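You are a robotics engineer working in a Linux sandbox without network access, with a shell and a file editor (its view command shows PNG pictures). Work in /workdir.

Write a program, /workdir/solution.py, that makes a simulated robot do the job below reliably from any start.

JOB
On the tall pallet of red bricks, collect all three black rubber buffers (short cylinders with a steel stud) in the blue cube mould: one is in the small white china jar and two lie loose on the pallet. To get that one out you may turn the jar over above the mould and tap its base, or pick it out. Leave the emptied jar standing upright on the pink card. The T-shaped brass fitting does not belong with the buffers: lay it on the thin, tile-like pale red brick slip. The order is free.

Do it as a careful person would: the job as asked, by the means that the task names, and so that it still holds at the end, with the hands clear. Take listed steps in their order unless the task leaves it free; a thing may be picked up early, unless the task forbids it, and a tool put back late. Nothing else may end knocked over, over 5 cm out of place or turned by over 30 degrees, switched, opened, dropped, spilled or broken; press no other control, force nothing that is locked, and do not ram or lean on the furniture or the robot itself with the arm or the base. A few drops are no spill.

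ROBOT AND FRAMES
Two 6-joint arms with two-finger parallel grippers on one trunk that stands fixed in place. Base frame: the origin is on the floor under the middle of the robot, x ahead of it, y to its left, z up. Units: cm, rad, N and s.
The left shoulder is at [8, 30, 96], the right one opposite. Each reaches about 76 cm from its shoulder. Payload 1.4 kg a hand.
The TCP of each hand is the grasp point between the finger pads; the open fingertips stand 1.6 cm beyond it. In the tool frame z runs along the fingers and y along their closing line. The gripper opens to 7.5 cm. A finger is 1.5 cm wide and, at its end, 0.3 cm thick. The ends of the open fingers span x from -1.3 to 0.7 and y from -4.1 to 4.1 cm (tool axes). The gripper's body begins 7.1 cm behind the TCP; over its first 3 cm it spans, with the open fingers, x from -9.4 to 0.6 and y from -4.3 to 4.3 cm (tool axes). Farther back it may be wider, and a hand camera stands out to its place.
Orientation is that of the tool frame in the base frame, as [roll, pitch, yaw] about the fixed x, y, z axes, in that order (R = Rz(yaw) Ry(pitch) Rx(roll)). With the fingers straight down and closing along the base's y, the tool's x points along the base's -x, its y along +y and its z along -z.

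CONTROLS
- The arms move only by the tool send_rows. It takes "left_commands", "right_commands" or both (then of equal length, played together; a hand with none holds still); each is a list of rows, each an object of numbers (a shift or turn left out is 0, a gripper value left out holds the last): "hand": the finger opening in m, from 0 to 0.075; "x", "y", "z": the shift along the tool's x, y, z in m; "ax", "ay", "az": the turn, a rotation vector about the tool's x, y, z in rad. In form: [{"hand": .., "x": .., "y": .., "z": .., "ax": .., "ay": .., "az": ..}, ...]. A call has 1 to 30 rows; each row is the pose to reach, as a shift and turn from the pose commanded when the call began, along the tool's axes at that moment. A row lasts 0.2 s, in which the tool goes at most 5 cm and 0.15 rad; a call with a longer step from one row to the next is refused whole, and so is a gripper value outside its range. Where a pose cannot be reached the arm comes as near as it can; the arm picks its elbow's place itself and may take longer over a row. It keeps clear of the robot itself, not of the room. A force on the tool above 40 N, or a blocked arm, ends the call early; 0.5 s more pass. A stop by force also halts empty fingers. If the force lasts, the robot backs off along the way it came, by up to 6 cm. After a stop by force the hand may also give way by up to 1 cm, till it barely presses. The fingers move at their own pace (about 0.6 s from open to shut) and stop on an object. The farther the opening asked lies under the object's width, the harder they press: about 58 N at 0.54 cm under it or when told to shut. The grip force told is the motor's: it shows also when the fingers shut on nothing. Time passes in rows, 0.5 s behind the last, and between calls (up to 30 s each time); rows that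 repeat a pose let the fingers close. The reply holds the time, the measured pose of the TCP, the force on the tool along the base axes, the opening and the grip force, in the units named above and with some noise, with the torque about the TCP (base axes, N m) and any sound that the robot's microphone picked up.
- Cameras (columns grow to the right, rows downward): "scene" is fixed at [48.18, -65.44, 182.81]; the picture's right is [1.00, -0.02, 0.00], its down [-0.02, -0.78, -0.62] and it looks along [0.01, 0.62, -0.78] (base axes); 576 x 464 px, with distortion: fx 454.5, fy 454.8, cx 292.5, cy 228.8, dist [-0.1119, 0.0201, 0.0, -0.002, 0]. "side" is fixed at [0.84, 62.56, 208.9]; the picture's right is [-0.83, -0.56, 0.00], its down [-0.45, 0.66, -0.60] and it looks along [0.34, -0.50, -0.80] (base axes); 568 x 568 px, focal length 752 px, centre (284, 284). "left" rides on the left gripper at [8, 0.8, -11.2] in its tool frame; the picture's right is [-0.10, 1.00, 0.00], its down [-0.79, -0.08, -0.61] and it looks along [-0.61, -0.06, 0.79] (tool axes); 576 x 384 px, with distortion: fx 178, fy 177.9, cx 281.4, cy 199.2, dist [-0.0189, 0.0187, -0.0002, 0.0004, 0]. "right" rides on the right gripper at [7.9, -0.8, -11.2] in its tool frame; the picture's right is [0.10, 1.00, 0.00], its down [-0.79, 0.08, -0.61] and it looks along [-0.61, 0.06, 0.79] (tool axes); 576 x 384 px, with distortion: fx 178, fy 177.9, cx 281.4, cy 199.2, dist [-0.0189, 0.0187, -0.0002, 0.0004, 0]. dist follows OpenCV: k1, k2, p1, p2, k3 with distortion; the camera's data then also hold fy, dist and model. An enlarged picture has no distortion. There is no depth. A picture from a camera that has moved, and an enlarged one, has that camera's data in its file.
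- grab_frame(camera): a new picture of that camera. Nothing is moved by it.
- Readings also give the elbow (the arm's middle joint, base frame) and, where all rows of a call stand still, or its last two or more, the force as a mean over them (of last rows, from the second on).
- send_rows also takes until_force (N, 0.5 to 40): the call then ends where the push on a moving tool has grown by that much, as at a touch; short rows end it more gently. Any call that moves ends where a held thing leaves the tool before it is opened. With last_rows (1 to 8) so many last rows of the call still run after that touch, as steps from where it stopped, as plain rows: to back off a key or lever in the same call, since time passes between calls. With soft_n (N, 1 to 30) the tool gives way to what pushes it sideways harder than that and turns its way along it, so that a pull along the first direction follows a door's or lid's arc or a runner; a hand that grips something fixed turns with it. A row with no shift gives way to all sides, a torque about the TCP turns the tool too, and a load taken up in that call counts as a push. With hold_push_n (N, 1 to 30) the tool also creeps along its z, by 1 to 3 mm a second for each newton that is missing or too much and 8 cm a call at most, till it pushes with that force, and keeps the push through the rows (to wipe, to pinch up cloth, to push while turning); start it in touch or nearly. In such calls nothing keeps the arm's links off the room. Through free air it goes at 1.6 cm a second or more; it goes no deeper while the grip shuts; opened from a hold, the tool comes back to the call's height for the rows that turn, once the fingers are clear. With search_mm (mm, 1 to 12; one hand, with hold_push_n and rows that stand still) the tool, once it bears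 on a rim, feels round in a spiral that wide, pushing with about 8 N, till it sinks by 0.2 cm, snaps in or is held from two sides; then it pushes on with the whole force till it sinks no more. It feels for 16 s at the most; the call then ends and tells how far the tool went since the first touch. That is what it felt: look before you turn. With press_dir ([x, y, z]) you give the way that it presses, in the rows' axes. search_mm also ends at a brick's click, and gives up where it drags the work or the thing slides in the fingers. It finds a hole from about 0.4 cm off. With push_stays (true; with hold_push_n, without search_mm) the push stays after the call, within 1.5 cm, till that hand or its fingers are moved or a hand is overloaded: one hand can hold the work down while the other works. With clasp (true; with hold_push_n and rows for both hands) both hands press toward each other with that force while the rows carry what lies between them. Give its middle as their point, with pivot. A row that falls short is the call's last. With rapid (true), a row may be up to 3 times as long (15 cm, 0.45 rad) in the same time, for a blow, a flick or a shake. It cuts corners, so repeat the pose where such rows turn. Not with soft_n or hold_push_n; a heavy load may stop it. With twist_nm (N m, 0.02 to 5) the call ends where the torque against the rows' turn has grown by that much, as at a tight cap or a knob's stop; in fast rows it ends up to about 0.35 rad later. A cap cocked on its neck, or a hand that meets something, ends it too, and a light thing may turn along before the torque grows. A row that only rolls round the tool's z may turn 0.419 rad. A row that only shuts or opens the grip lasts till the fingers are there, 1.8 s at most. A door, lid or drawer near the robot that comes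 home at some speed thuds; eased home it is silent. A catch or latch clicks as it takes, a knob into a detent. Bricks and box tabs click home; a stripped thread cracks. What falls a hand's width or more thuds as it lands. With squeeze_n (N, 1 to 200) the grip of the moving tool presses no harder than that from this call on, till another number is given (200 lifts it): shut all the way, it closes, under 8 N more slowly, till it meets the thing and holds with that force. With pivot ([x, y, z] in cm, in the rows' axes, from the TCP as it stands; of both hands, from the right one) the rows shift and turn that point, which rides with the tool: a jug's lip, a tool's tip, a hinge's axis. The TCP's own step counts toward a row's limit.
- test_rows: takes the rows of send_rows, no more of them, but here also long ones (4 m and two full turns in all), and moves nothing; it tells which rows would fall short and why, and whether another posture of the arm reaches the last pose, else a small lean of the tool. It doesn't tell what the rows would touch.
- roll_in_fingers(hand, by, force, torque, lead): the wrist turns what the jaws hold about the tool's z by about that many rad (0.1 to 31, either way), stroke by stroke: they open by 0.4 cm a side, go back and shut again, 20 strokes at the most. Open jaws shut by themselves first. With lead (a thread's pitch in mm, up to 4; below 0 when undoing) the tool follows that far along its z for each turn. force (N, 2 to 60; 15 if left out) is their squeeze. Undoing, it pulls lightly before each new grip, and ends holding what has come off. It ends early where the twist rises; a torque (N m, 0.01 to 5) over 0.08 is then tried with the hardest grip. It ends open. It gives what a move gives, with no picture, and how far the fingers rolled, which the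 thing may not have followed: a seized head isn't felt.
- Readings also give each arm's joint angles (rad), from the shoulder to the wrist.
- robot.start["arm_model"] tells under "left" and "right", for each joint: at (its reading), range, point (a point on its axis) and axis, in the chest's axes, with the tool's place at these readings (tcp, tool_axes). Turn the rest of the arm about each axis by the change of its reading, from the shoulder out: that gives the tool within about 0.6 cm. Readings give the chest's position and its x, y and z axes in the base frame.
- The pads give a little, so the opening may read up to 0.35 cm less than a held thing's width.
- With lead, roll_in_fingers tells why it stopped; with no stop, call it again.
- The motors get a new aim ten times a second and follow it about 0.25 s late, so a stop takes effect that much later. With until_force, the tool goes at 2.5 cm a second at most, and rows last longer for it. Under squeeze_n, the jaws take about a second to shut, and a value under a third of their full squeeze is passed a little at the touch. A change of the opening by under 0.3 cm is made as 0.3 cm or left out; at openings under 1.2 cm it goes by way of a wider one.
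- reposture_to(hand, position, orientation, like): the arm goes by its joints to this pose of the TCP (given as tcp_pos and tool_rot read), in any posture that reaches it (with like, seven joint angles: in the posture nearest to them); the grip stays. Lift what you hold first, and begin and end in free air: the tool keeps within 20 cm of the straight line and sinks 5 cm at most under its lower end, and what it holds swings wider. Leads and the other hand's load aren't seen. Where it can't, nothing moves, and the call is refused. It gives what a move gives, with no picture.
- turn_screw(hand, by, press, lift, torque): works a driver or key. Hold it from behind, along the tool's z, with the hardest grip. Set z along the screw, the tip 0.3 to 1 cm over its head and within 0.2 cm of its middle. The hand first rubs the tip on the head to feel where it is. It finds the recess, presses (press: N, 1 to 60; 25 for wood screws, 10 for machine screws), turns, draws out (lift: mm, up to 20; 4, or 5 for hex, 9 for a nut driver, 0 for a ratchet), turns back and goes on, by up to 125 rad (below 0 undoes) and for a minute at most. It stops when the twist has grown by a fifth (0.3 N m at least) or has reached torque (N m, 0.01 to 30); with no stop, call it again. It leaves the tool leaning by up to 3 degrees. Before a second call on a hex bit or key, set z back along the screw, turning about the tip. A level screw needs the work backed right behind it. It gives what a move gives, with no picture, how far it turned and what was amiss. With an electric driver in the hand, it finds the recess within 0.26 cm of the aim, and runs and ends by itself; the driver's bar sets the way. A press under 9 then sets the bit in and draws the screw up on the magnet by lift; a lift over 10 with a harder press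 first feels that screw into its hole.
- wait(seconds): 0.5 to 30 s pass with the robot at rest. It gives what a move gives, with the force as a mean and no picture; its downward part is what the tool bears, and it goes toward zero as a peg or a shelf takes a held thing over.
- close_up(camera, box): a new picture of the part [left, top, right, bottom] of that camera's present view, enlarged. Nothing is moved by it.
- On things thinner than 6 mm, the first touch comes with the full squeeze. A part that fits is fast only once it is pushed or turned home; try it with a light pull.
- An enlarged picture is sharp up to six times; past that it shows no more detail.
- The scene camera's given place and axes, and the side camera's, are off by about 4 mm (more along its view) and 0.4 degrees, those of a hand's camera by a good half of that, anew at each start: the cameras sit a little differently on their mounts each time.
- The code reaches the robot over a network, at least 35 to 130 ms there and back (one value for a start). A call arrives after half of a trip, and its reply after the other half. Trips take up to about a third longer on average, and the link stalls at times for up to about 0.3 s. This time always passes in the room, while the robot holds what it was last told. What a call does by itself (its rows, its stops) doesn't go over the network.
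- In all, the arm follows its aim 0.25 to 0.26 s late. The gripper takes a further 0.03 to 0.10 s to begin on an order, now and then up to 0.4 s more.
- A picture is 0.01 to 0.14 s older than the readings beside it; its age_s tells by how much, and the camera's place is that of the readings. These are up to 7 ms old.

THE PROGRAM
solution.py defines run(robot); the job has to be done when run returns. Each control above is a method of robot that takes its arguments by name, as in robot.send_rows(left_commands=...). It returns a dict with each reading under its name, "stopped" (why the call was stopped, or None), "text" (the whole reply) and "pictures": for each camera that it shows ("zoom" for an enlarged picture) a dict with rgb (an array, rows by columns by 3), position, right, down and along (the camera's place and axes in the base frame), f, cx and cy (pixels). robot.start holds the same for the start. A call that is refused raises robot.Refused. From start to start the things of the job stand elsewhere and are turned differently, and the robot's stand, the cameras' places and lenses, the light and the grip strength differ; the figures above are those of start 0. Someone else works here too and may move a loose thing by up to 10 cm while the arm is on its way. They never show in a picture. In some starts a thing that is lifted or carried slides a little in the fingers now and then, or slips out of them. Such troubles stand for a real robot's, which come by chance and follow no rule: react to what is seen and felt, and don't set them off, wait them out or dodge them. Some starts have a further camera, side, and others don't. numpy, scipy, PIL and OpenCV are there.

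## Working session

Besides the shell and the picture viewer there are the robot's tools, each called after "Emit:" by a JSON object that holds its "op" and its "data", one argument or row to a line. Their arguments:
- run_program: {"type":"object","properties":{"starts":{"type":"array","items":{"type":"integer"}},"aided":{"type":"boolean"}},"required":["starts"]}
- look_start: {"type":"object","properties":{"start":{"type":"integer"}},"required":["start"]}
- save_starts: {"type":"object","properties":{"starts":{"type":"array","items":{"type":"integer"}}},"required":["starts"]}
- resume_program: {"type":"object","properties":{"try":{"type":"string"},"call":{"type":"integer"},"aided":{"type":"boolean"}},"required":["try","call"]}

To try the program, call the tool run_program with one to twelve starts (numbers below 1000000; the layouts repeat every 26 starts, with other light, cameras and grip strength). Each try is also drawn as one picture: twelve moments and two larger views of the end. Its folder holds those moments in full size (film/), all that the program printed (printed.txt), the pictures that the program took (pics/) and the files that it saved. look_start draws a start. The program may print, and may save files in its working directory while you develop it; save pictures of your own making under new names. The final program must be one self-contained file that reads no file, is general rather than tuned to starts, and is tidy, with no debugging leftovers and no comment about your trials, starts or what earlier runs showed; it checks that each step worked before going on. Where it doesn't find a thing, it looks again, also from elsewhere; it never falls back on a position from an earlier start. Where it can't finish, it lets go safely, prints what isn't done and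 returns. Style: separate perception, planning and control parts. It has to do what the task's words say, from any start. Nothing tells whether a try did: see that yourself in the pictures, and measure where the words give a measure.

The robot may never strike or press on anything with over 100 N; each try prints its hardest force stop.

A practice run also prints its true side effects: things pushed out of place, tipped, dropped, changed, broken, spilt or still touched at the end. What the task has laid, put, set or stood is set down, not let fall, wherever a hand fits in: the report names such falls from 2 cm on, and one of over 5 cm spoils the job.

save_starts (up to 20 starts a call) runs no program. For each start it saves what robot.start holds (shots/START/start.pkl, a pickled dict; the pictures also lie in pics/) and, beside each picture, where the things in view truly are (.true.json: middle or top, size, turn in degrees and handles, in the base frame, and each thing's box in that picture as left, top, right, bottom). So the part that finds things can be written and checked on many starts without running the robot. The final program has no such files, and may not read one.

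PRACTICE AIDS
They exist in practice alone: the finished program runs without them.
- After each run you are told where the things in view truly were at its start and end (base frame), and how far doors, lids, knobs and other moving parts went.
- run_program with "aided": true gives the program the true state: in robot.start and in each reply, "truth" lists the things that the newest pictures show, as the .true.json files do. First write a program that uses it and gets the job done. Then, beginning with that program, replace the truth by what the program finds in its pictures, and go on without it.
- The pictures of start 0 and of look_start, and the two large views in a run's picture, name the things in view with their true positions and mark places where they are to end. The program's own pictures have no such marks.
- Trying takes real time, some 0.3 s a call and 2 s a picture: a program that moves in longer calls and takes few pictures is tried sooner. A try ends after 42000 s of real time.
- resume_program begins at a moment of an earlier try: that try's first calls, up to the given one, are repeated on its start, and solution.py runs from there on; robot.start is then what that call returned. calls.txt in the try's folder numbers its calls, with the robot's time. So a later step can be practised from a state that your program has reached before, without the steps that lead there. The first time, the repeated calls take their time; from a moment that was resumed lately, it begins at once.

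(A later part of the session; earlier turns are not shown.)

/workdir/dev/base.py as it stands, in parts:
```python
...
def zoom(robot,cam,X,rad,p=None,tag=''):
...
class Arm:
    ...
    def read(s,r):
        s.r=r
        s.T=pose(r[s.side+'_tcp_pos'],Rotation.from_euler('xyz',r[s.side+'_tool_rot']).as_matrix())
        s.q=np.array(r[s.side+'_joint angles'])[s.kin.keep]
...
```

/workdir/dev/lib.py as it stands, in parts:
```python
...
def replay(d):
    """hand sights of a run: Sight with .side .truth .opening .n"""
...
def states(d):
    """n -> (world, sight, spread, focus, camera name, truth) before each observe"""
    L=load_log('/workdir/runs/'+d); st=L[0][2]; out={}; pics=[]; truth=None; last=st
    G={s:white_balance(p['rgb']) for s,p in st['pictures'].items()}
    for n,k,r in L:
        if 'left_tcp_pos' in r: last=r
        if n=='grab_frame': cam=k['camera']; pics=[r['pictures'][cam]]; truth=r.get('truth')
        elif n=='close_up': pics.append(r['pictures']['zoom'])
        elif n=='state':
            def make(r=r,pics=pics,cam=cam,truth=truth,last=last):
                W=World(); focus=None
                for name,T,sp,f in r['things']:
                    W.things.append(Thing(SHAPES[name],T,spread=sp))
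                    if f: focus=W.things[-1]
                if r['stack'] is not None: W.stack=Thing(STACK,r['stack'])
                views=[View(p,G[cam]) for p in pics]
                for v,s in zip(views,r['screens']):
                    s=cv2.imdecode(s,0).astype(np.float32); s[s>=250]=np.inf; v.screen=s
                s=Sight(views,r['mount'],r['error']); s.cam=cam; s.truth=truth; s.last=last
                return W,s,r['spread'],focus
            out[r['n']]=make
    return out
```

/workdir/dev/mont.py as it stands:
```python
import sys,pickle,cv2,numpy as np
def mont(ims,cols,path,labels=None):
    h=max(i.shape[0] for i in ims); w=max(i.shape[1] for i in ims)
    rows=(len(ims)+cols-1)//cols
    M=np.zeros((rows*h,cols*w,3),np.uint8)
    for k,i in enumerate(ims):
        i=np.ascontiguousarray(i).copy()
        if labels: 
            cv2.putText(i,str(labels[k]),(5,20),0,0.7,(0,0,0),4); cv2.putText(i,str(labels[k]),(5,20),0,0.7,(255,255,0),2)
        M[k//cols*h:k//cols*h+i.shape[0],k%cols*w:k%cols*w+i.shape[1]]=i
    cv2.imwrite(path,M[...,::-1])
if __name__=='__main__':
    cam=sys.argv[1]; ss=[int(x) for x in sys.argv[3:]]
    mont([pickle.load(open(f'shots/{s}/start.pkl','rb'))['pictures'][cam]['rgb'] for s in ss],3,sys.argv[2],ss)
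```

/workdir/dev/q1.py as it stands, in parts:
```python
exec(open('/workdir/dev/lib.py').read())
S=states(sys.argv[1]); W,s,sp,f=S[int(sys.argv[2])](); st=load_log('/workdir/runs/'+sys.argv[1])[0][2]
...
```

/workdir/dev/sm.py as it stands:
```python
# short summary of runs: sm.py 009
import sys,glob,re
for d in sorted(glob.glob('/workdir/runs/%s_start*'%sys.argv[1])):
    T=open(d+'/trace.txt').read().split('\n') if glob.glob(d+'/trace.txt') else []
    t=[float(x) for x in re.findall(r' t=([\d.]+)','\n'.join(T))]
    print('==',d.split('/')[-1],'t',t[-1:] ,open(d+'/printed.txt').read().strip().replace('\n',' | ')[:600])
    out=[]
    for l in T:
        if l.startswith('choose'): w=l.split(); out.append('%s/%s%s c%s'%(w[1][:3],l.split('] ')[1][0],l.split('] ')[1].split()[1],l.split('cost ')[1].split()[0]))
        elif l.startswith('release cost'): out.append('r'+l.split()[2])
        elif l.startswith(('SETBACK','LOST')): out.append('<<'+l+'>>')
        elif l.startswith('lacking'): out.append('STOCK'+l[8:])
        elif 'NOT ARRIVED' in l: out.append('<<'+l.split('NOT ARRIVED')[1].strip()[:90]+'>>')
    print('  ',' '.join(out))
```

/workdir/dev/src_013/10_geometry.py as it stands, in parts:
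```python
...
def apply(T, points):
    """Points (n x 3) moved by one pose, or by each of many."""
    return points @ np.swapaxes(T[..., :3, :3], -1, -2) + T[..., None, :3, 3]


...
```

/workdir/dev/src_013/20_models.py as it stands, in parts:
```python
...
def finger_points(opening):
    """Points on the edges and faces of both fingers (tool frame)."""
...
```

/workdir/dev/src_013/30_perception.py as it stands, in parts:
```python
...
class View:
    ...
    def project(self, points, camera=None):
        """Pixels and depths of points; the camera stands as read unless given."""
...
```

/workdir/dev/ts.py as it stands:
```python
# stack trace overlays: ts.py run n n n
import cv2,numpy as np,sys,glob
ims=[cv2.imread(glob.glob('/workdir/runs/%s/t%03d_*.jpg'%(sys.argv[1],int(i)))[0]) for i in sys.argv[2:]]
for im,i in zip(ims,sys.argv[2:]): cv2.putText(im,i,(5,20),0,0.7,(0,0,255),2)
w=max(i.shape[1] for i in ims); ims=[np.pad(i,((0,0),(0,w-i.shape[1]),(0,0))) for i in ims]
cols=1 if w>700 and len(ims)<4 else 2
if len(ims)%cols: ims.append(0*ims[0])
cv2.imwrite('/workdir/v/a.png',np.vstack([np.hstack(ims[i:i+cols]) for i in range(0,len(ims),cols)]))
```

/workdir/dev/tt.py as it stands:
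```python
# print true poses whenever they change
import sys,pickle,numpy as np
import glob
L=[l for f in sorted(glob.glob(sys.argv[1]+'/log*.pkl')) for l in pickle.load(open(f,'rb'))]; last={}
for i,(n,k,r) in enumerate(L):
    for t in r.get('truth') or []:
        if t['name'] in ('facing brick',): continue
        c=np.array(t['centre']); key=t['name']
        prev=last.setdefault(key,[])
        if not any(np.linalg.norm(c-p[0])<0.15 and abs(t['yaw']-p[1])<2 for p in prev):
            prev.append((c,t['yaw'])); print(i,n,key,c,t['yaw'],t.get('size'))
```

```bash
cd /workdir && python dev/sm.py 017; for s in 100 102 111; do echo "=== $s"; grep -B9 -A5 -m1 SETBACK runs/017_start$s/trace.txt | cut -c1-260; done
```

```text
== 017_start100 t [372.0] pick: something is in the way | transfer: the jar is not in its place | Done.
   STOCK[] buf/l1 c6.2 r2.2 r1.6 jar/r0 c1.2 <<SETBACK pick something is in the way>> <<SETBACK transfer the jar is not in its place>> jar/r0 c1.1 r0.0 r0.0 buf/l1 c6.2 r4.6 r3.4 r2.7 buf/l0 c1.5 r1.7 r0.9 tee/l5 c2.5 r2.2 r1.8 STOCK[]
== 017_start102 t [362.5] place: something is in the way | Done.
   STOCK[] buf/r1 c15.2 r4.9 r5.0 jar/r0 c2.5 r0.1 r0.3 <<SETBACK place something is in the way>> r0.3 r0.3 buf/r0 c6.6 r6.2 r6.2 buf/l0 c5.3 r5.2 r5.1 tee/l5 c4.7 r4.0 r3.7 STOCK[]
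== 017_start103 t [338.7] Done.
   STOCK[] buf/l1 c6.1 r1.7 r1.5 jar/r1 c1.2 r0.0 r0.0 buf/l0 c4.1 r3.8 r3.7 buf/l1 c4.2 r4.9 r4.8 tee/l0 c2.0 r1.4 r1.1 STOCK[]
== 017_start104 t [338.2] Done.
   STOCK[] buf/r0 c4.8 r3.3 r2.9 jar/r0 c1.1 r0.0 r0.0 buf/l0 c3.9 r3.4 r3.4 buf/l0 c5.5 r5.3 r4.8 r4.8 tee/l0 c3.7 r3.5 r3.1 STOCK[]
== 017_start105 t [339.4] Done.
   STOCK[] buf/r0 c6.1 r4.2 r3.7 jar/r1 c1.0 r0.1 r0.1 buf/l0 c4.2 r3.9 r2.8 buf/l0 c4.9 r5.2 r4.6 tee/l8 c8.2 r2.9 r2.8 STOCK[]
== 017_start107 t [361.9] Done.
   STOCK[] buf/r0 c4.4 r3.7 r3.6 jar/r1 c0.9 r0.0 r0.0 buf/l0 c6.3 r5.6 r5.6 buf/l0 c5.5 r5.3 r5.3 tee/r1 c3.9 r1.1 r0.9 STOCK[]
== 017_start108 t [335.6] Done.
   STOCK[] buf/r0 c8.3 r5.7 r5.5 jar/r0 c1.2 r0.0 r0.0 buf/l0 c3.5 r3.0 r2.7 buf/l0 c5.3 r4.9 r4.8 tee/l5 c3.9 r4.5 r3.7 STOCK[]
== 017_start111 t [370.1] place: the arm was stopped on its way | Done.
   STOCK[] buf/r0 c8.7 r6.1 r6.4 jar/r0 c1.2 r0.0 r0.0 r0.0 buf/l0 c3.0 r2.7 r2.4 r2.4 buf/l1 c4.8 r4.2 r2.9 r2.8 tee/l5 c4.1 r2.6 r1.5 <<left hand out of reach, approached as far as the arm can: row 4 (row 4: the arm is stretch>> <<SETBACK place the arm was stopped on its way>> r3.3 r2.9 STOCK[]
=== 100
   send 33 t=114.2 rows 14 r aim-read [ 0.19  0.19 -0.33 -0.14  0.26  0.12] F [3.2, 0.8, 1.8] w 3.01 0.1   
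      miss [ 0.18  0.03  0.18  0.02 -0.76 -0.49]
#12 look r tcp [ 52.1  -8.3 109.1] err [ 0.2 -0.1  0.  -0.4  1.1  0.3] mou:0.9/0.87 sli:0.5/0.92 buf:0.8/0.67 *jar:1.0/0.96 car:0.1/0.75 [51.57 -4.6  94.5 ]
refined 1.1 1.1 [-8.66 26.39  1.35]
   send 36 t=121.2 rows 9 r aim-read [ 0.06  0.05 -0.45 -0.51  0.47  0.35] F [-5.9, -3.8, -2.3] w 3.01 0.1   
      miss [-0.24 -0.08 -0.26 -0.41  0.72  0.29]
#13 look r tcp [ 51.9  -8.2 103. ] err [ 0.3  0.1  0.  -0.4  1.3  0.5] mou:0.9/0.77 sli:0.1/1.00 buf:0.7/0.67 *jar:0.9/0.96 car:0.3/1.00 [51.58 -4.53 94.5 ]
   send 39 t=123.2 rows 5 r aim-read [ 0.17  0.14 -2.04 -0.72  2.16  0.18] F [-9.0, -3.9, -0.8] w 3.01 0.1   
      miss [-0.03 -0.03  1.83  0.6  -2.03 -0.16]
SETBACK pick something is in the way
   send 40 t=126.4 rows 13 r aim-read [-0.04 -0.16  0.73  0.51 -0.85 -0.2 ] F [8.2, 4.9, 5.3] w 3.01 0.0   
      miss [ 0.51  0.27 -1.49  0.03  1.55  0.29]
   send 41 t=127.6 rows 3 r aim-read [-0.1   0.01  0.19 -0.09 -0.54  0.02] F [-3.7, -2.6, -5.4] w 3.01 0.1   
      miss [-0.2  -0.1   0.41 -0.11 -0.07 -0.1 ]
SETBACK transfer the jar is not in its place
=== 102
      miss [ 0.22  0.17  0.86  0.32 -1.04  0.45]
release cost 0.1 [ 0.1   0.03 -7.94  0.02 -0.02  0.    0.1   0.65]
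   send 45 t=119.6 rows 6 r aim-read [ 0.06 -0.28 -1.92 -0.91  1.19 -0.86] F [-17.7, -1.4, -7.1] w 0.59 31.5   
      miss [ 0.   -0.12  0.98  0.91 -0.41 -0.13]
held [ 0.1  -0.57 -0.02  2.2  -1.92 -0.35] 0.59
#15 look r tcp [ 72.9 -23.7 105.2] err [-0.5  0.4  0.7 -1.  -0.9  0.3] thi:0.4/0.90 *car:0.6/0.97 [ 74.46 -19.68  94.5 ]
release cost 0.3 [  0.17   0.12 -11.56   1.66   0.53   0.     0.1    0.78]
   send 48 t=122.7 rows 4 r aim-read [-0.08  0.18 -2.39 -0.73  1.58 -0.31] F [-3.4, -0.3, -1.9] w 0.59 31.9   
      miss [ 0.31  0.05  1.88 -0.02 -2.05 -0.11]
SETBACK place something is in the way
   send 49 t=123.5 rows 1 r aim-read [-0.02 -0.3  -2.62 -0.27  2.01 -0.38] F [-8.7, -0.5, -4.6] w 0.59 31.7   
      miss [ 0.14  0.27  2.32  0.03 -2.13  0.3 ]
   send 50 t=125.0 rows 4 r aim-read [-0.14  0.21 -0.54 -0.36  0.28 -0.15] F [-9.0, -1.3, -6.5] w 0.59 31.7   
      miss [ 0.07 -0.58  1.86  0.57 -1.96 -0.25]
   send 51 t=126.2 rows 3 r aim-read [ 0.1  -0.13 -2.02 -0.68  1.73 -0.01] F [-13.6, -2.4, -5.6] w 0.59 31.6   
=== 111
held [ 0.01 -0.33 -0.02 -4.29 -0.91  4.17] 3.27
#36 look l tcp [ 65.6  -0.4 114. ] err [ 2.8 -0.9 -1.3  3.8  6.7 -0.3] *sli:1.0/0.51 thi:0.6/0.42 [ 73.18  -1.18 105.7 ]
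release cost 1.5 [ 4.12 -0.05 13.6  15.57 -6.79  0.    0.7   0.15]
   send 124 t=324.7 rows 9 l aim-read [ 0.35  0.07  0.34 -0.45 -0.85  0.39] F [-10.1, 4.1, -6.2] w 3.27 57.2   
      miss [-0.13 -0.09  0.08 -0.09  0.14 -0.11]
held [-0.12 -0.04 -0.1  -0.6   3.01  1.49] 3.27
#37 look l tcp [ 66.8   2.7 111. ] err [ 1.8 -0.1 -1.9  3.   3.5 -1.4] *sli:0.7/0.96 thi:0.3/0.80 [ 74.07  -3.01 105.7 ]
   send 127 t=326.2 rows 8 l aim-read [ 2.18 -1.72 -1.69 -0.48 -0.7   0.38] F [-2.0, 1.7, -0.2] w 3.27 56.9 NOT ARRIVED  left hand out of reach, approached as far as the arm can: row 4 (row 4: the arm is stretched; short by 0.7 cm and 0.0 rad)
      miss [-2.    1.57  1.99 -0.07 -0.07 -0.28]
SETBACK place the arm was stopped on its way
   send 129 t=330.7 rows 12 l aim-read [-0.53  0.34  1.57 -0.56 -1.   -0.11] F [4.8, -2.6, 1.1] w 3.27 57.2   
      miss [ 0.7  -0.32 -2.35  0.91  1.97  0.65]
   send 130 t=332.1 rows 4 l aim-read [-0.02  0.09  0.25 -0.   -0.16 -0.75] F [-1.7, 1.8, -1.8] w 3.27 57.4   
      miss [ 0.3  -0.03 -1.53  0.99  1.61  0.18]
   send 131 t=333.2 rows 3 l aim-read [-0.34  0.07  1.16 -0.69 -1.03  0.07] F [-1.7, 0.6, -2.2] w 3.27 57.5   
```

```bash
cd /workdir && python dev/tt.py runs/017_start100 | grep bowl | head -8;  grep -A22 -m1 SETBACK runs/017_start102/trace.txt | tail -17 | cut -c1-200; echo; grep -B16 -A28 -m1 SETBACK runs/017_start111/trace.txt | grep -v "send\|miss" | cut -c1-200; python dev/ts.py 017_start111 36 37 38
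```

```text
0 start sugar bowl [51.5 -4.5 97.7] 86.0 [8.9, 8.9, 6.5]
66 send_rows sugar bowl [51.2 -4.4 98.2] 88.0 [8.9, 8.9, 6.5]
67 send_rows sugar bowl [50.9 -4.6 98.9] 87.0 [8.9, 8.9, 6.5]
68 send_rows sugar bowl [ 51.4  -4.5 102. ] 89.0 [8.9, 8.9, 6.5]
69 send_rows sugar bowl [ 48.1 -18.3 101. ] 83.0 [8.9, 8.9, 6.5]
73 send_rows sugar bowl [ 48.3 -18.2  99.8] 85.0 [8.9, 8.9, 6.5]
77 send_rows sugar bowl [ 48.4 -18.2  98.1] 85.0 [8.9, 8.9, 6.5]
      miss [-0.04  0.27  1.19  0.21 -1.05  0.06]
   send 52 t=127.2 rows 2 r aim-read [-0.08 -0.36 -1.66 -0.61  1.46  0.2 ] F [9.5, 1.3, 1.9] w 0.59 31.5   
      miss [ 0.25 -0.07  0.01  0.23 -0.24 -0.04]
release cost 0.3 [  0.14   0.13 -10.49   1.73   0.33   0.     0.1    0.8 ]
   send 53 t=131.9 rows 3 r aim-read [ 0.2  -0.2  -1.72 -0.63  1.17  0.2 ] F [-16.5, -3.4, -6.5] w 0.59 32.2   
      miss [ 0.   -0.08  2.2   0.33 -2.42  0.06]
   send 54 t=133.1 rows 3 r aim-read [-0.19 -0.1  -1.74 -0.7   1.53 -0.14] F [-16.8, -2.9, -6.8] w 0.59 32.0   
      miss [ 0.07  0.17 -0.49 -0.22  0.66  0.27]
held [ 0.11 -0.03  0.    0.67  0.47 -0.6 ] 0.59
#16 look r tcp [ 73.5 -23.  103.8] err [-0.5  0.2  0.6 -1.  -1.1  0. ] thi:0.4/0.87 *car:0.8/0.95 [ 74.43 -19.51  94.5 ]
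release cost 0.3 [  0.16   0.11 -11.32   1.39   0.3    0.     0.1    0.78]
   send 57 t=136.1 rows 3 r aim-read [-0.07 -0.12 -1.3  -0.22  1.11 -0.04] F [2.5, -0.1, -0.7] w 0.59 31.8   
      miss [ 0.2   0.07  0.7   0.18 -1.26 -0.4 ]
held [-0.01 -0.   -0.04  0.46  0.14  0.53] 0.59
#17 look r tcp [ 73.6 -22.7 104.1] err [-0.5  0.2  0.6 -1.  -1.1 -0. ] thi:0.4/0.87 *car:0.7/1.00 [ 74.45 -19.55  94.5 ]
   send 60 t=137.9 rows 4 r aim-read [-0.15 -0.39 -1.68 -0.61  1.5   0.06] F [-14.0, -2.3, -4.9] w 0.59 32.1   
      miss [ 0.09 -0.05  0.93  0.16 -0.66  0.32]

gripped 3.27
release cost 2.6 [  5.04   0.47  11.27  21.02 -18.21   0.08   0.7    0.17]
held [ 0.01 -0.33 -0.02 -4.29 -0.91  4.17] 3.27
#36 look l tcp [ 65.6  -0.4 114. ] err [ 2.8 -0.9 -1.3  3.8  6.7 -0.3] *sli:1.0/0.51 thi:0.6/0.42 [ 73.18  -1.18 105.7 ]
release cost 1.5 [ 4.12 -0.05 13.6  15.57 -6.79  0.    0.7   0.15]
held [-0.12 -0.04 -0.1  -0.6   3.01  1.49] 3.27
#37 look l tcp [ 66.8   2.7 111. ] err [ 1.8 -0.1 -1.9  3.   3.5 -1.4] *sli:0.7/0.96 thi:0.3/0.80 [ 74.07  -3.01 105.7 ]
SETBACK place the arm was stopped on its way
release cost 3.3 [  3.87   0.63  45.22  28.38 -18.32   0.01   0.35   0.72]
held [ 0.17 -0.19  0.12  6.14  1.06 -2.03] 3.27
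#38 look l tcp [ 68.1  -1.1 114.9] err [ 2.1 -0.  -2.   3.   5.2 -0.8] *sli:0.5/0.98 [ 73.83  -2.98 105.7 ]
release cost 2.9 [  3.58   0.45  44.43  25.75 -21.97   0.     0.36   0.73]
held [-0.01 -0.02 -0.01 -1.43  1.23 -0.74] 3.27
#39 look l tcp [ 68.7  -1.6 111.8] err [ 2.  -0.1 -2.1  3.1  5.1 -0.9] *sli:0.4/0.97 [ 73.99  -2.79 105.7 ]
at release, off [-0.06 -0.14  0.39] 3.27
```

View /workdir/v/a.png

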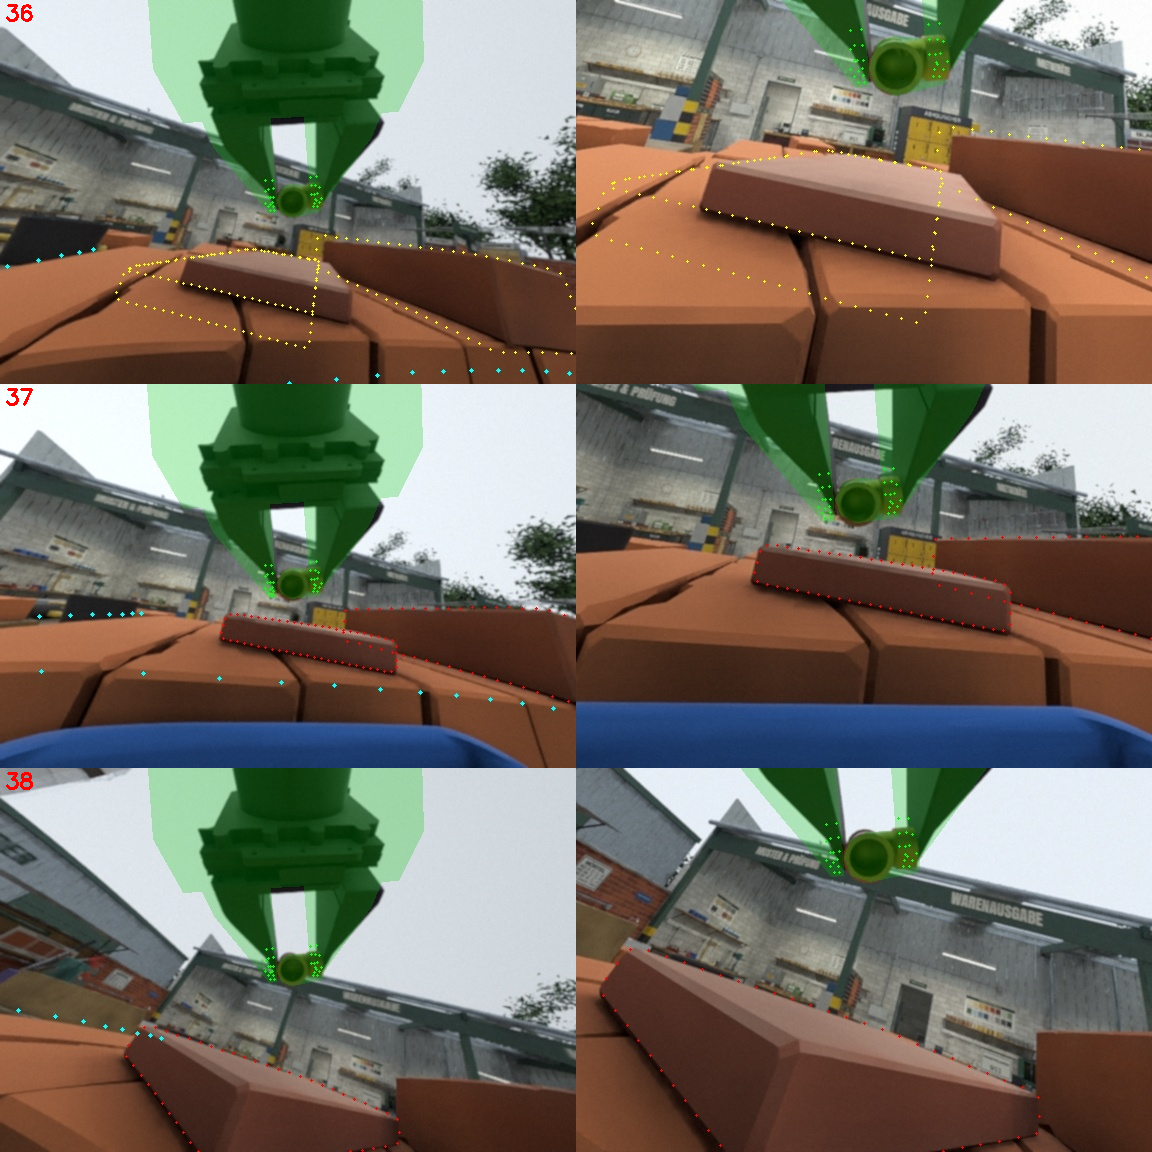

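```bash
cd /workdir && ls runs/016_start100/ runs/016_start100/pics | head -70 | tr '\n' ' '; cut -c1-110 runs/016_start100/calls.txt | grep -n "squeeze\|hand\": 0.0,\|'hand': 0.0}" | head; head -c 1500 runs/016_start100/calls.txt; sed -n 19,45p runs/017_start100/trace.txt | cut -c1-200
```

```text
runs/016_start100/: calls.txt film film.png pics printed.txt solution.py  runs/016_start100/pics: 000_left.json 000_left.png 000_right.json 000_right.png 000_scene.json 000_scene.png 000_side.json 000_side.png 004_scene.json 004_scene.png 006_left.json 006_left.png 010_right.json 010_right.png 014_left.json 014_left.png 015_zoom.json 015_zoom.png 018_left.json 018_left.png 019_zoom.json 019_zoom.png 021_left.json 021_left.png 022_zoom.json 022_zoom.png 029_left.json 029_left.png 030_zoom.json 030_zoom.png 033_left.json 033_left.png 034_zoom.json 034_zoom.png 036_left.json 036_left.png 037_zoom.json 037_zoom.png 044_left.json 044_left.png 045_zoom.json 045_zoom.png 048_left.json 048_left.png 049_zoom.json 049_zoom.png 051_left.json 051_left.png 052_zoom.json 052_zoom.png 057_left.json 057_left.png 058_zoom.json 058_zoom.png 060_left.json 060_left.png 061_zoom.json 061_zoom.png 066_left.json 066_left.png 067_zoom.json 1 2.9 s send_rows
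2 5.7 s send_rows
3 5.8 s grab_frame
4 9.2 s send_rows
5 9.2 s grab_frame
6 11.7 s send_rows
7 13.7 s send_rows
8 13.7 s grab_frame
9 42.0 s send_rows
10 46.2 s send_rows
11 46.3 s grab_frame
12 46.3 s close_up
13 54.3 s send_rows
14 54.4 s grab_frame
15 54.4 s close_up
16 56.1 s send_rows
17 56.2 s grab_frame
18 56.2 s close_up
19 57.5 s send_rows
20 58.6 s send_rows
21 62.4 s send_rows
22 89.9 s send_rows
23 90.0 s grab_frame
24 90.0 s close_up
25 97.9 s send_rows
26 97.9 s grab_frame
27 98.0 s close_up
28 99.7 s send_rows
29 99.7 s grab_frame
30 99.8 s close_up
31 101.0 s send_rows
32 102.2 s send_rows
33 106.2 s send_rows
34 126.7 s send_rows
35 126.8 s grab_frame
36 126.8 s close_up
37 134.7 s send_rows
38 134.8 s grab_frame
39 134.8 s close_up
40 136.6 s send_rows
41 136.6 s grab_frame
42 136.7 s close_up
43 138.0 s send_rows
44 140.9 s send_rows
45 147.5 s send_rows
46 147.6 s grab_frame
47 147.7 s close_up
48 153.5 s send_rows
49 153.6 s grab_frame
50 153.7 s close_up
51 155.2 s send_rows
52 156.4 s send_rows
53 160.5 s send_rows
54 160.6 s grab_frame
55 160.6 s close_up
56 180.4 s send_rows
57 180.5 s grab_frame
58 180.5 s close_up
59 188.7 s send_rows
60 188.8 s grab_frame
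61 188.9 s close_up
62 190.5 s send_rows
63 190.6 s grab_frame
64 190.6 s close_up
65 191.5 s send_rows
66 192.6 s send_rows
67 195.6 s send_rows
68 201.3 s send_rows
69 201.4 s grab_frame
70 201.4 s close_up
71 207.5 s send_rows
72 207.6 s grab_frame
73 207.6 s close_up
74 209.4      miss [ 0.02  0.09  0.2   0.12 -0.26  0.55]
   send 10 t=50.7 rows 18 l aim-read [ 0.23 -0.3  -0.49  0.18  0.03 -0.12] F [-7.9, 7.7, -5.4] w 1.67 0.0   
      miss [-0.08 -0.24  0.39 -0.54 -0.46  0.42]
#6 look l tcp [ 51.2  -4.2 108.5] err [ 0.8  1.  -1.9  2.4  5.3 -0.9] sli:0.7/0.93 thi:0.3/0.46 jar:0.9/0.99 *buf:0.3/0.88 car:0.9/1.00 [51.54 -4.62 95.3 ]
refined 6.0 3.8 [ 1.   34.35  1.31]
   send 13 t=59.0 rows 9 l aim-read [ 0.13 -0.03 -0.7   0.65  0.57 -0.3 ] F [2.0, -2.1, 3.1] w 1.67 0.0   
      miss [ 0.01  0.15 -0.13  0.17  0.12 -0.22]
#7 look l tcp [ 50.7  -4.  103.2] err [ 0.6  0.9 -1.8  2.3  4.9 -1.2] sli:0.3/0.96 thi:0.1/0.60 jar:0.8/0.97 *buf:0.1/0.64 car:0.9/1.00 [51.57 -4.66 95.3 ]
   send 16 t=60.8 rows 5 l aim-read [-0.05 -0.12 -0.64  0.67  0.64 -0.27] F [-10.3, 7.7, -5.3] w 1.67 0.0   
      miss [ 0.14  0.02  0.08 -0.27 -0.22  0.08]
#8 look l tcp [ 51.   -4.3 100.5] err [ 0.3  0.7 -1.8  2.   4.9 -1.3] sli:0.2/1.00 jar:0.7/0.98 car:0.9/1.00 [51.58 -4.7  95.3 ]
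at grip, off [-0.14  0.06  0.12]
   send 19 t=62.2 rows 2 l aim-read [-0.15 -0.13 -0.54  0.36  0.49 -0.13] F [-5.6, 3.8, 0.6] w 0.55 60.2   
gripped 0.55
   send 20 t=65.2 rows 12 l aim-read [-0.19 -0.08  1.44 -1.27 -1.91  0.01] F [7.6, -6.4, 4.9] w 0.57 60.2   
      miss [-0.02 -0.24 -0.86  0.71  0.9   0.25]
release cost 2.2 [ 2.49 -1.99  9.25  0.37 -2.26  0.63 -0.06  1.5 ]
   send 21 t=71.2 rows 7 l aim-read [ 0.07  0.11  0.86 -0.71 -1.56  0.59] F [6.7, -3.5, 5.4] w 0.57 59.9   
      miss [-0.34  0.2  -0.21  0.26  0.01 -0.18]
held [-0.08  0.07 -0.06 -3.19  1.23  0.51] 0.57
#9 look l tcp [ 50.8  11.6 112.8] err [ 0.7  0.6 -1.5  2.5  5.2 -1. ] *mou:0.5/0.84 sli:0.5/0.83 thi:0.6/0.45 tee:0.3/1.00 jar:0.7/0.86 car:0.3/1.00 [51.98 10.59 94.5 ]
release cost 1.6 [ 2.55 -2.33 14.58 -0.31 -4.49  0.    0.03  1.26]
   send 24 t=77.8 rows 19 l aim-read [ 0.15 -0.33  0.   -0.08 -0.21 -0.01] F [-8.0, 3.8, -6.3] w 0.57 59.9   
      miss [ 0.1  -0.03  0.41 -0.15 -0.71  0.15]
held None 0.57
#10 look l tcp [ 53.    9.9 102.8] err [ 0.3  1.2 -1.5  1.8  4.6 -1.1] *mou:0.7/0.97 thi:0.3/0.93 tee:0.6/0.96 jar:0.7/0.93 car:0.3/1.00 [51.99 10.67 94.5 ]
   send 27 t=79.8 rows 5 l aim-read [ 0.18 -0.24 -0.22  0.39  0.1   0.21] F [-4.2, 4.1, -1.0] w 0.57 60.4   
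```

```bash
cd /workdir && python - <<'EOF'
import cv2,numpy as np
d='runs/016_start100/pics/'
ims=[cv2.resize(cv2.imread(d+'%03d_zoom.png'%i)[::-1,::-1],(400,267),interpolation=cv2.INTER_AREA) for i in (15,19,22,30,34,37,45,49,52,58,61,67)]
cv2.imwrite('v/a.png',np.vstack([np.hstack(ims[i:i+3]) for i in range(0,12,3)]))
EOF
```

```text
(no output)
```

View /workdir/v/a.png

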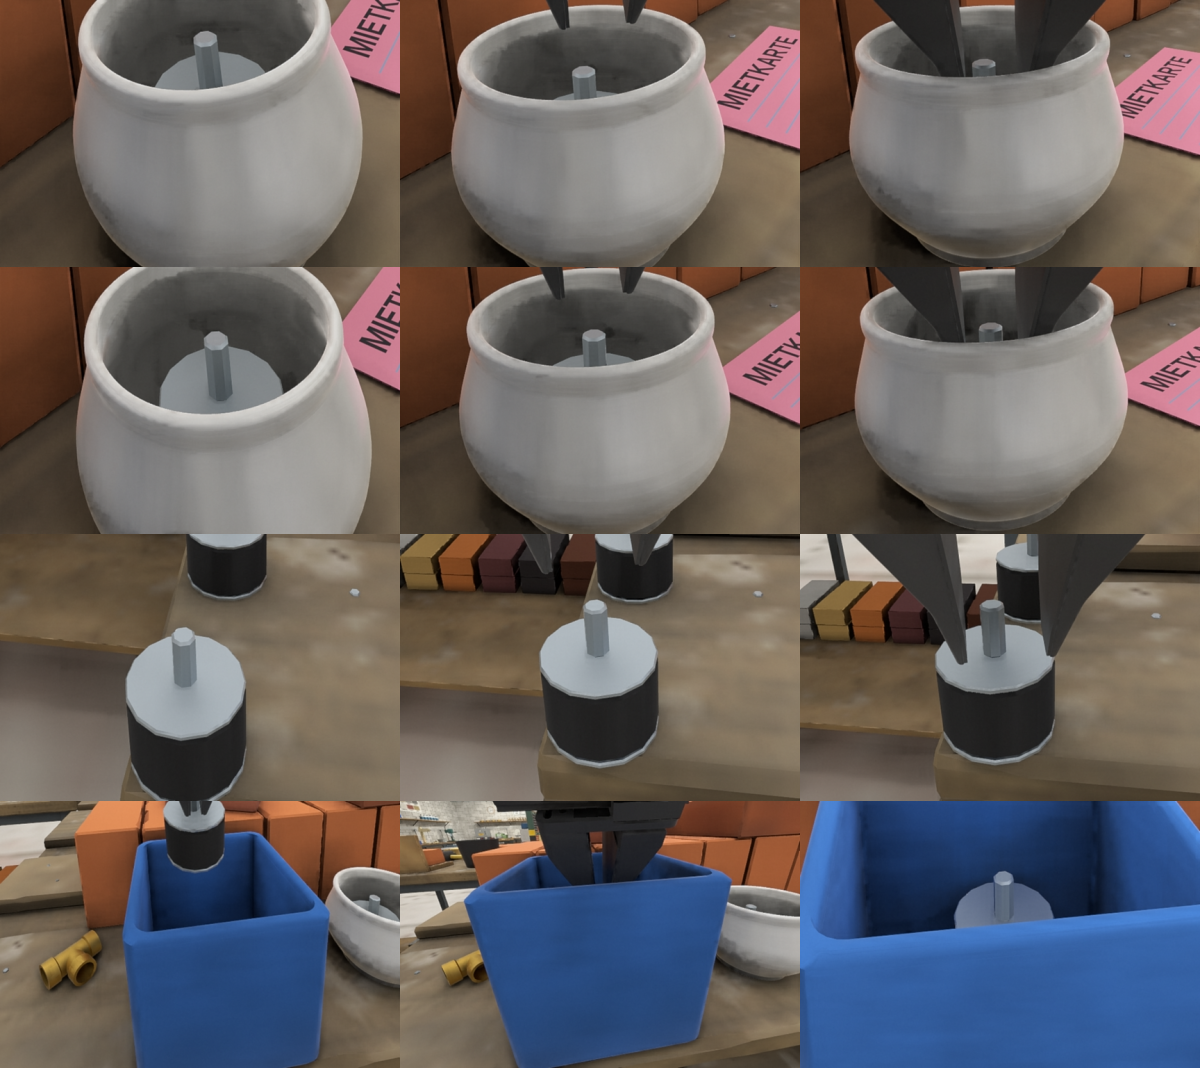

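```bash
cd /workdir && cat > solution.py <<'EOF'
def run(robot):
    s=robot.start
    print({k:s[k] for k in s if k.startswith('left')})
    r=robot.wait(seconds=1.0); print(r['left_gripper_width'],r['left_finger_force'])
    r=robot.grab_frame(camera='left')
    print([(t['name'],t['centre']) for t in r['truth'] if t['name'] in('rubber buffer','sugar bowl')])
    robot.close_up(camera='left',box=[230,140,330,240])
    import numpy as np
    for cam in ('side','scene'):
        p=robot.grab_frame(camera=cam)['pictures'][cam]
        d=np.array([51.5,-4.5,100])-p['position']; z=d@p['along']; u=p['cx']+p['f']*(d@p['right'])/z; v=p['cy']+p['f']*(d@p['down'])/z
        robot.close_up(camera=cam,box=[int(u-45),int(v-45),int(u+45),int(v+45)])
EOF
```

```text
(no output)
```

Emit:
{"op": "resume_program", "data": {
  "try": "016_start100",
  "call": 19,
  "aided": true
}}

```text
start 100: the program ran to its end; ended at 59 s after 7 calls; force stops 0; side effects: rubber buffer is still touched; picture: runs/018_start100/film.png
truly, at the start (base frame, cm): rubber buffer middle [51.5, -4.5, 97.7], turned 86.0 degrees; empty cube mould middle [52.1, 10.5, 99.9], turned 86.0 degrees; rubber buffer middle [49.9, 35.7, 96.9], turned -167.0 degrees; rubber buffer middle [59.1, 34.5, 96.9], turned -91.0 degrees; sugar bowl middle [51.5, -4.5, 97.7], turned 86.0 degrees; index card middle [48.5, -18.4, 94.6], turned -88.0 degrees; brass tee middle [56.4, 22.0, 95.5], turned 129.0 degrees; brick slip middle [72.0, 2.4, 106.6], turned 148.0 degrees; facing brick middle [68.5, -34.7, 100.1], turned 176.0 degrees; facing brick middle [69.3, -28.2, 100.1], turned 175.0 degrees; facing brick middle [68.2, -41.3, 100.1], turned 175.0 degrees; facing brick middle [69.5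, -21.5, 100.0], turned 176.0 degrees; facing brick middle [67.6, -47.9, 100.1], turned 176.0 degrees; facing brick middle [69.9, -15.0, 100.1], turned 175.0 degrees
truly, at the end (base frame, cm): rubber buffer middle [51.4, -4.7, 97.7], turned 89.0 degrees; empty cube mould middle [52.1, 10.5, 99.9], turned 86.0 degrees; rubber buffer middle [49.9, 35.7, 96.9], turned -167.0 degrees; rubber buffer middle [59.1, 34.5, 96.9], turned -91.0 degrees; sugar bowl middle [51.5, -4.5, 97.7], turned 86.0 degrees; index card middle [48.5, -18.4, 94.6], turned -88.0 degrees; brass tee middle [56.4, 22.0, 95.5], turned 129.0 degrees; brick slip middle [72.0, 2.4, 106.6], turned 148.0 degrees; facing brick middle [71.0, -1.8, 100.1], turned 176.0 degrees; facing brick middle [70.7, -8.4, 100.1], turned 176.0 degrees; facing brick middle [69.9, -15.0, 100.1], turned 175.0 degrees; facing brick middle [71.8, 4.8, 100.1], turned 175.0 degrees; facing brick middle [70.3, -14.5, 108.5], turned 177.0 degrees; facing brick middle [71.9, 11.4, 100.0], turned 176.0 degrees; facing brick middle [69.5, -21.5, 100.0], turned 176.0 degrees; facing brick middle [72.8, 18.0, 100.0], turned 176.0 degrees
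{'left_tcp_pos': [50.38, -4.16, 102.29], 'left_tool_rot': [-3.102, 0.677, 2.414], 'left_force': [-1.1, 0.6, 0.0], 'left_mean force': [-3.67, 2.79, -1.61], 'left_torque': [-0.02, -0.07, 0.0], 'left_gripper_width': 0.0, 'left_finger_force': 45.5, 'left_joint angles': [0.634, 0.813, 0.0, 0.607, 1.049, 1.471, -0.075], 'left_elbow': [23.09, 17.51, 114.19], "left joints allow a turn about the tool's z of": [1.92, -2.094]}
0.0 46.1
[('rubber buffer', [51.4, -4.7, 97.7]), ('rubber buffer', [49.9, 35.7, 96.9]), ('rubber buffer', [59.1, 34.5, 96.9]), ('sugar bowl', [51.5, -4.5, 97.7])]
```

```bash
cd /workdir && ls runs/018_start100/pics | grep png | tr '\n' ' '; python - <<'EOF'
import cv2,numpy as np,glob
f=sorted(glob.glob('runs/018_start100/pics/*zoom.png'))[-3:]
ims=[cv2.resize(cv2.imread(x),(480,420),interpolation=cv2.INTER_AREA) for x in f]; ims[0]=ims[0][::-1,::-1]
cv2.imwrite('v/a.png',np.hstack(ims))
EOF
```

```text
026_left.png 027_zoom.png 028_side.png 029_zoom.png 030_scene.png 031_zoom.png 
```

View /workdir/v/a.png

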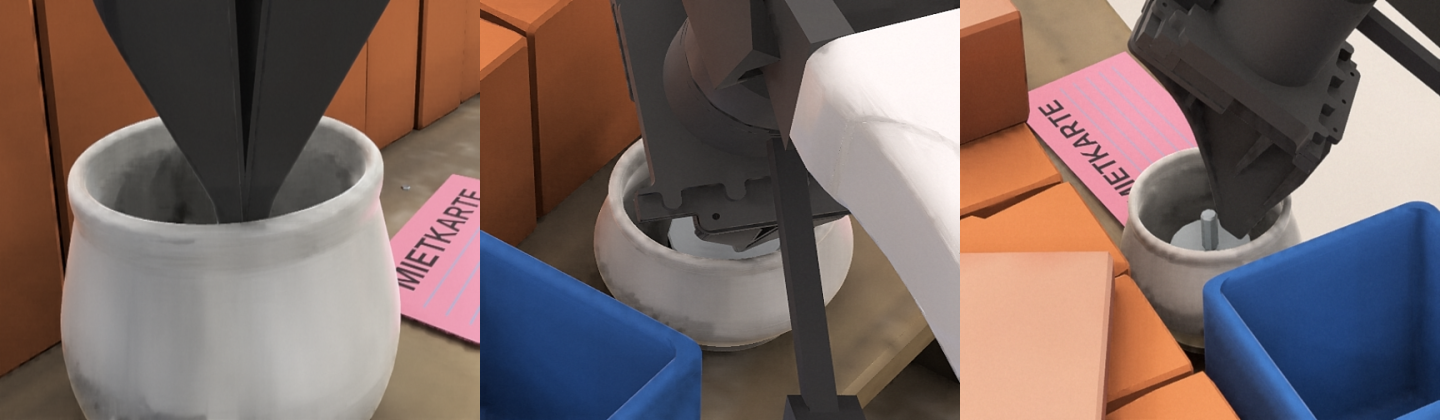

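```bash
cd /workdir && cat > dev/f0.py <<'EOF'
exec(open('/workdir/dev/lib.py').read())
ims=[]
for run in ('017_start100','017_start103','017_start104','017_start107'):
    S=replay('/workdir/runs/'+run)
    for s in S[:2]:
        v=s.views[0]; pts=apply(s.mount,finger_points(s.opening)); px=v.project(pts)[0]
        c=v.project(s.mount[None,:3,3])[0][0].astype(int); x0,y0=c[0]-90,c[1]-30; K=4
        im=cv2.resize(v.rgb[y0:y0+75,x0:x0+180],None,fx=K,fy=K,interpolation=cv2.INTER_CUBIC)
        for p in px: cv2.circle(im,(int((p[0]-x0+.5)*K),int((p[1]-y0+.5)*K)),1,(0,255,0),-1)
        ims.append(im[::-1,::-1,::-1])
cv2.imwrite('/workdir/v/a.png',np.vstack([np.hstack(ims[i:i+2]) for i in range(0,len(ims),2)]))
EOF
python dev/f0.py
```

```text
(no output)
```

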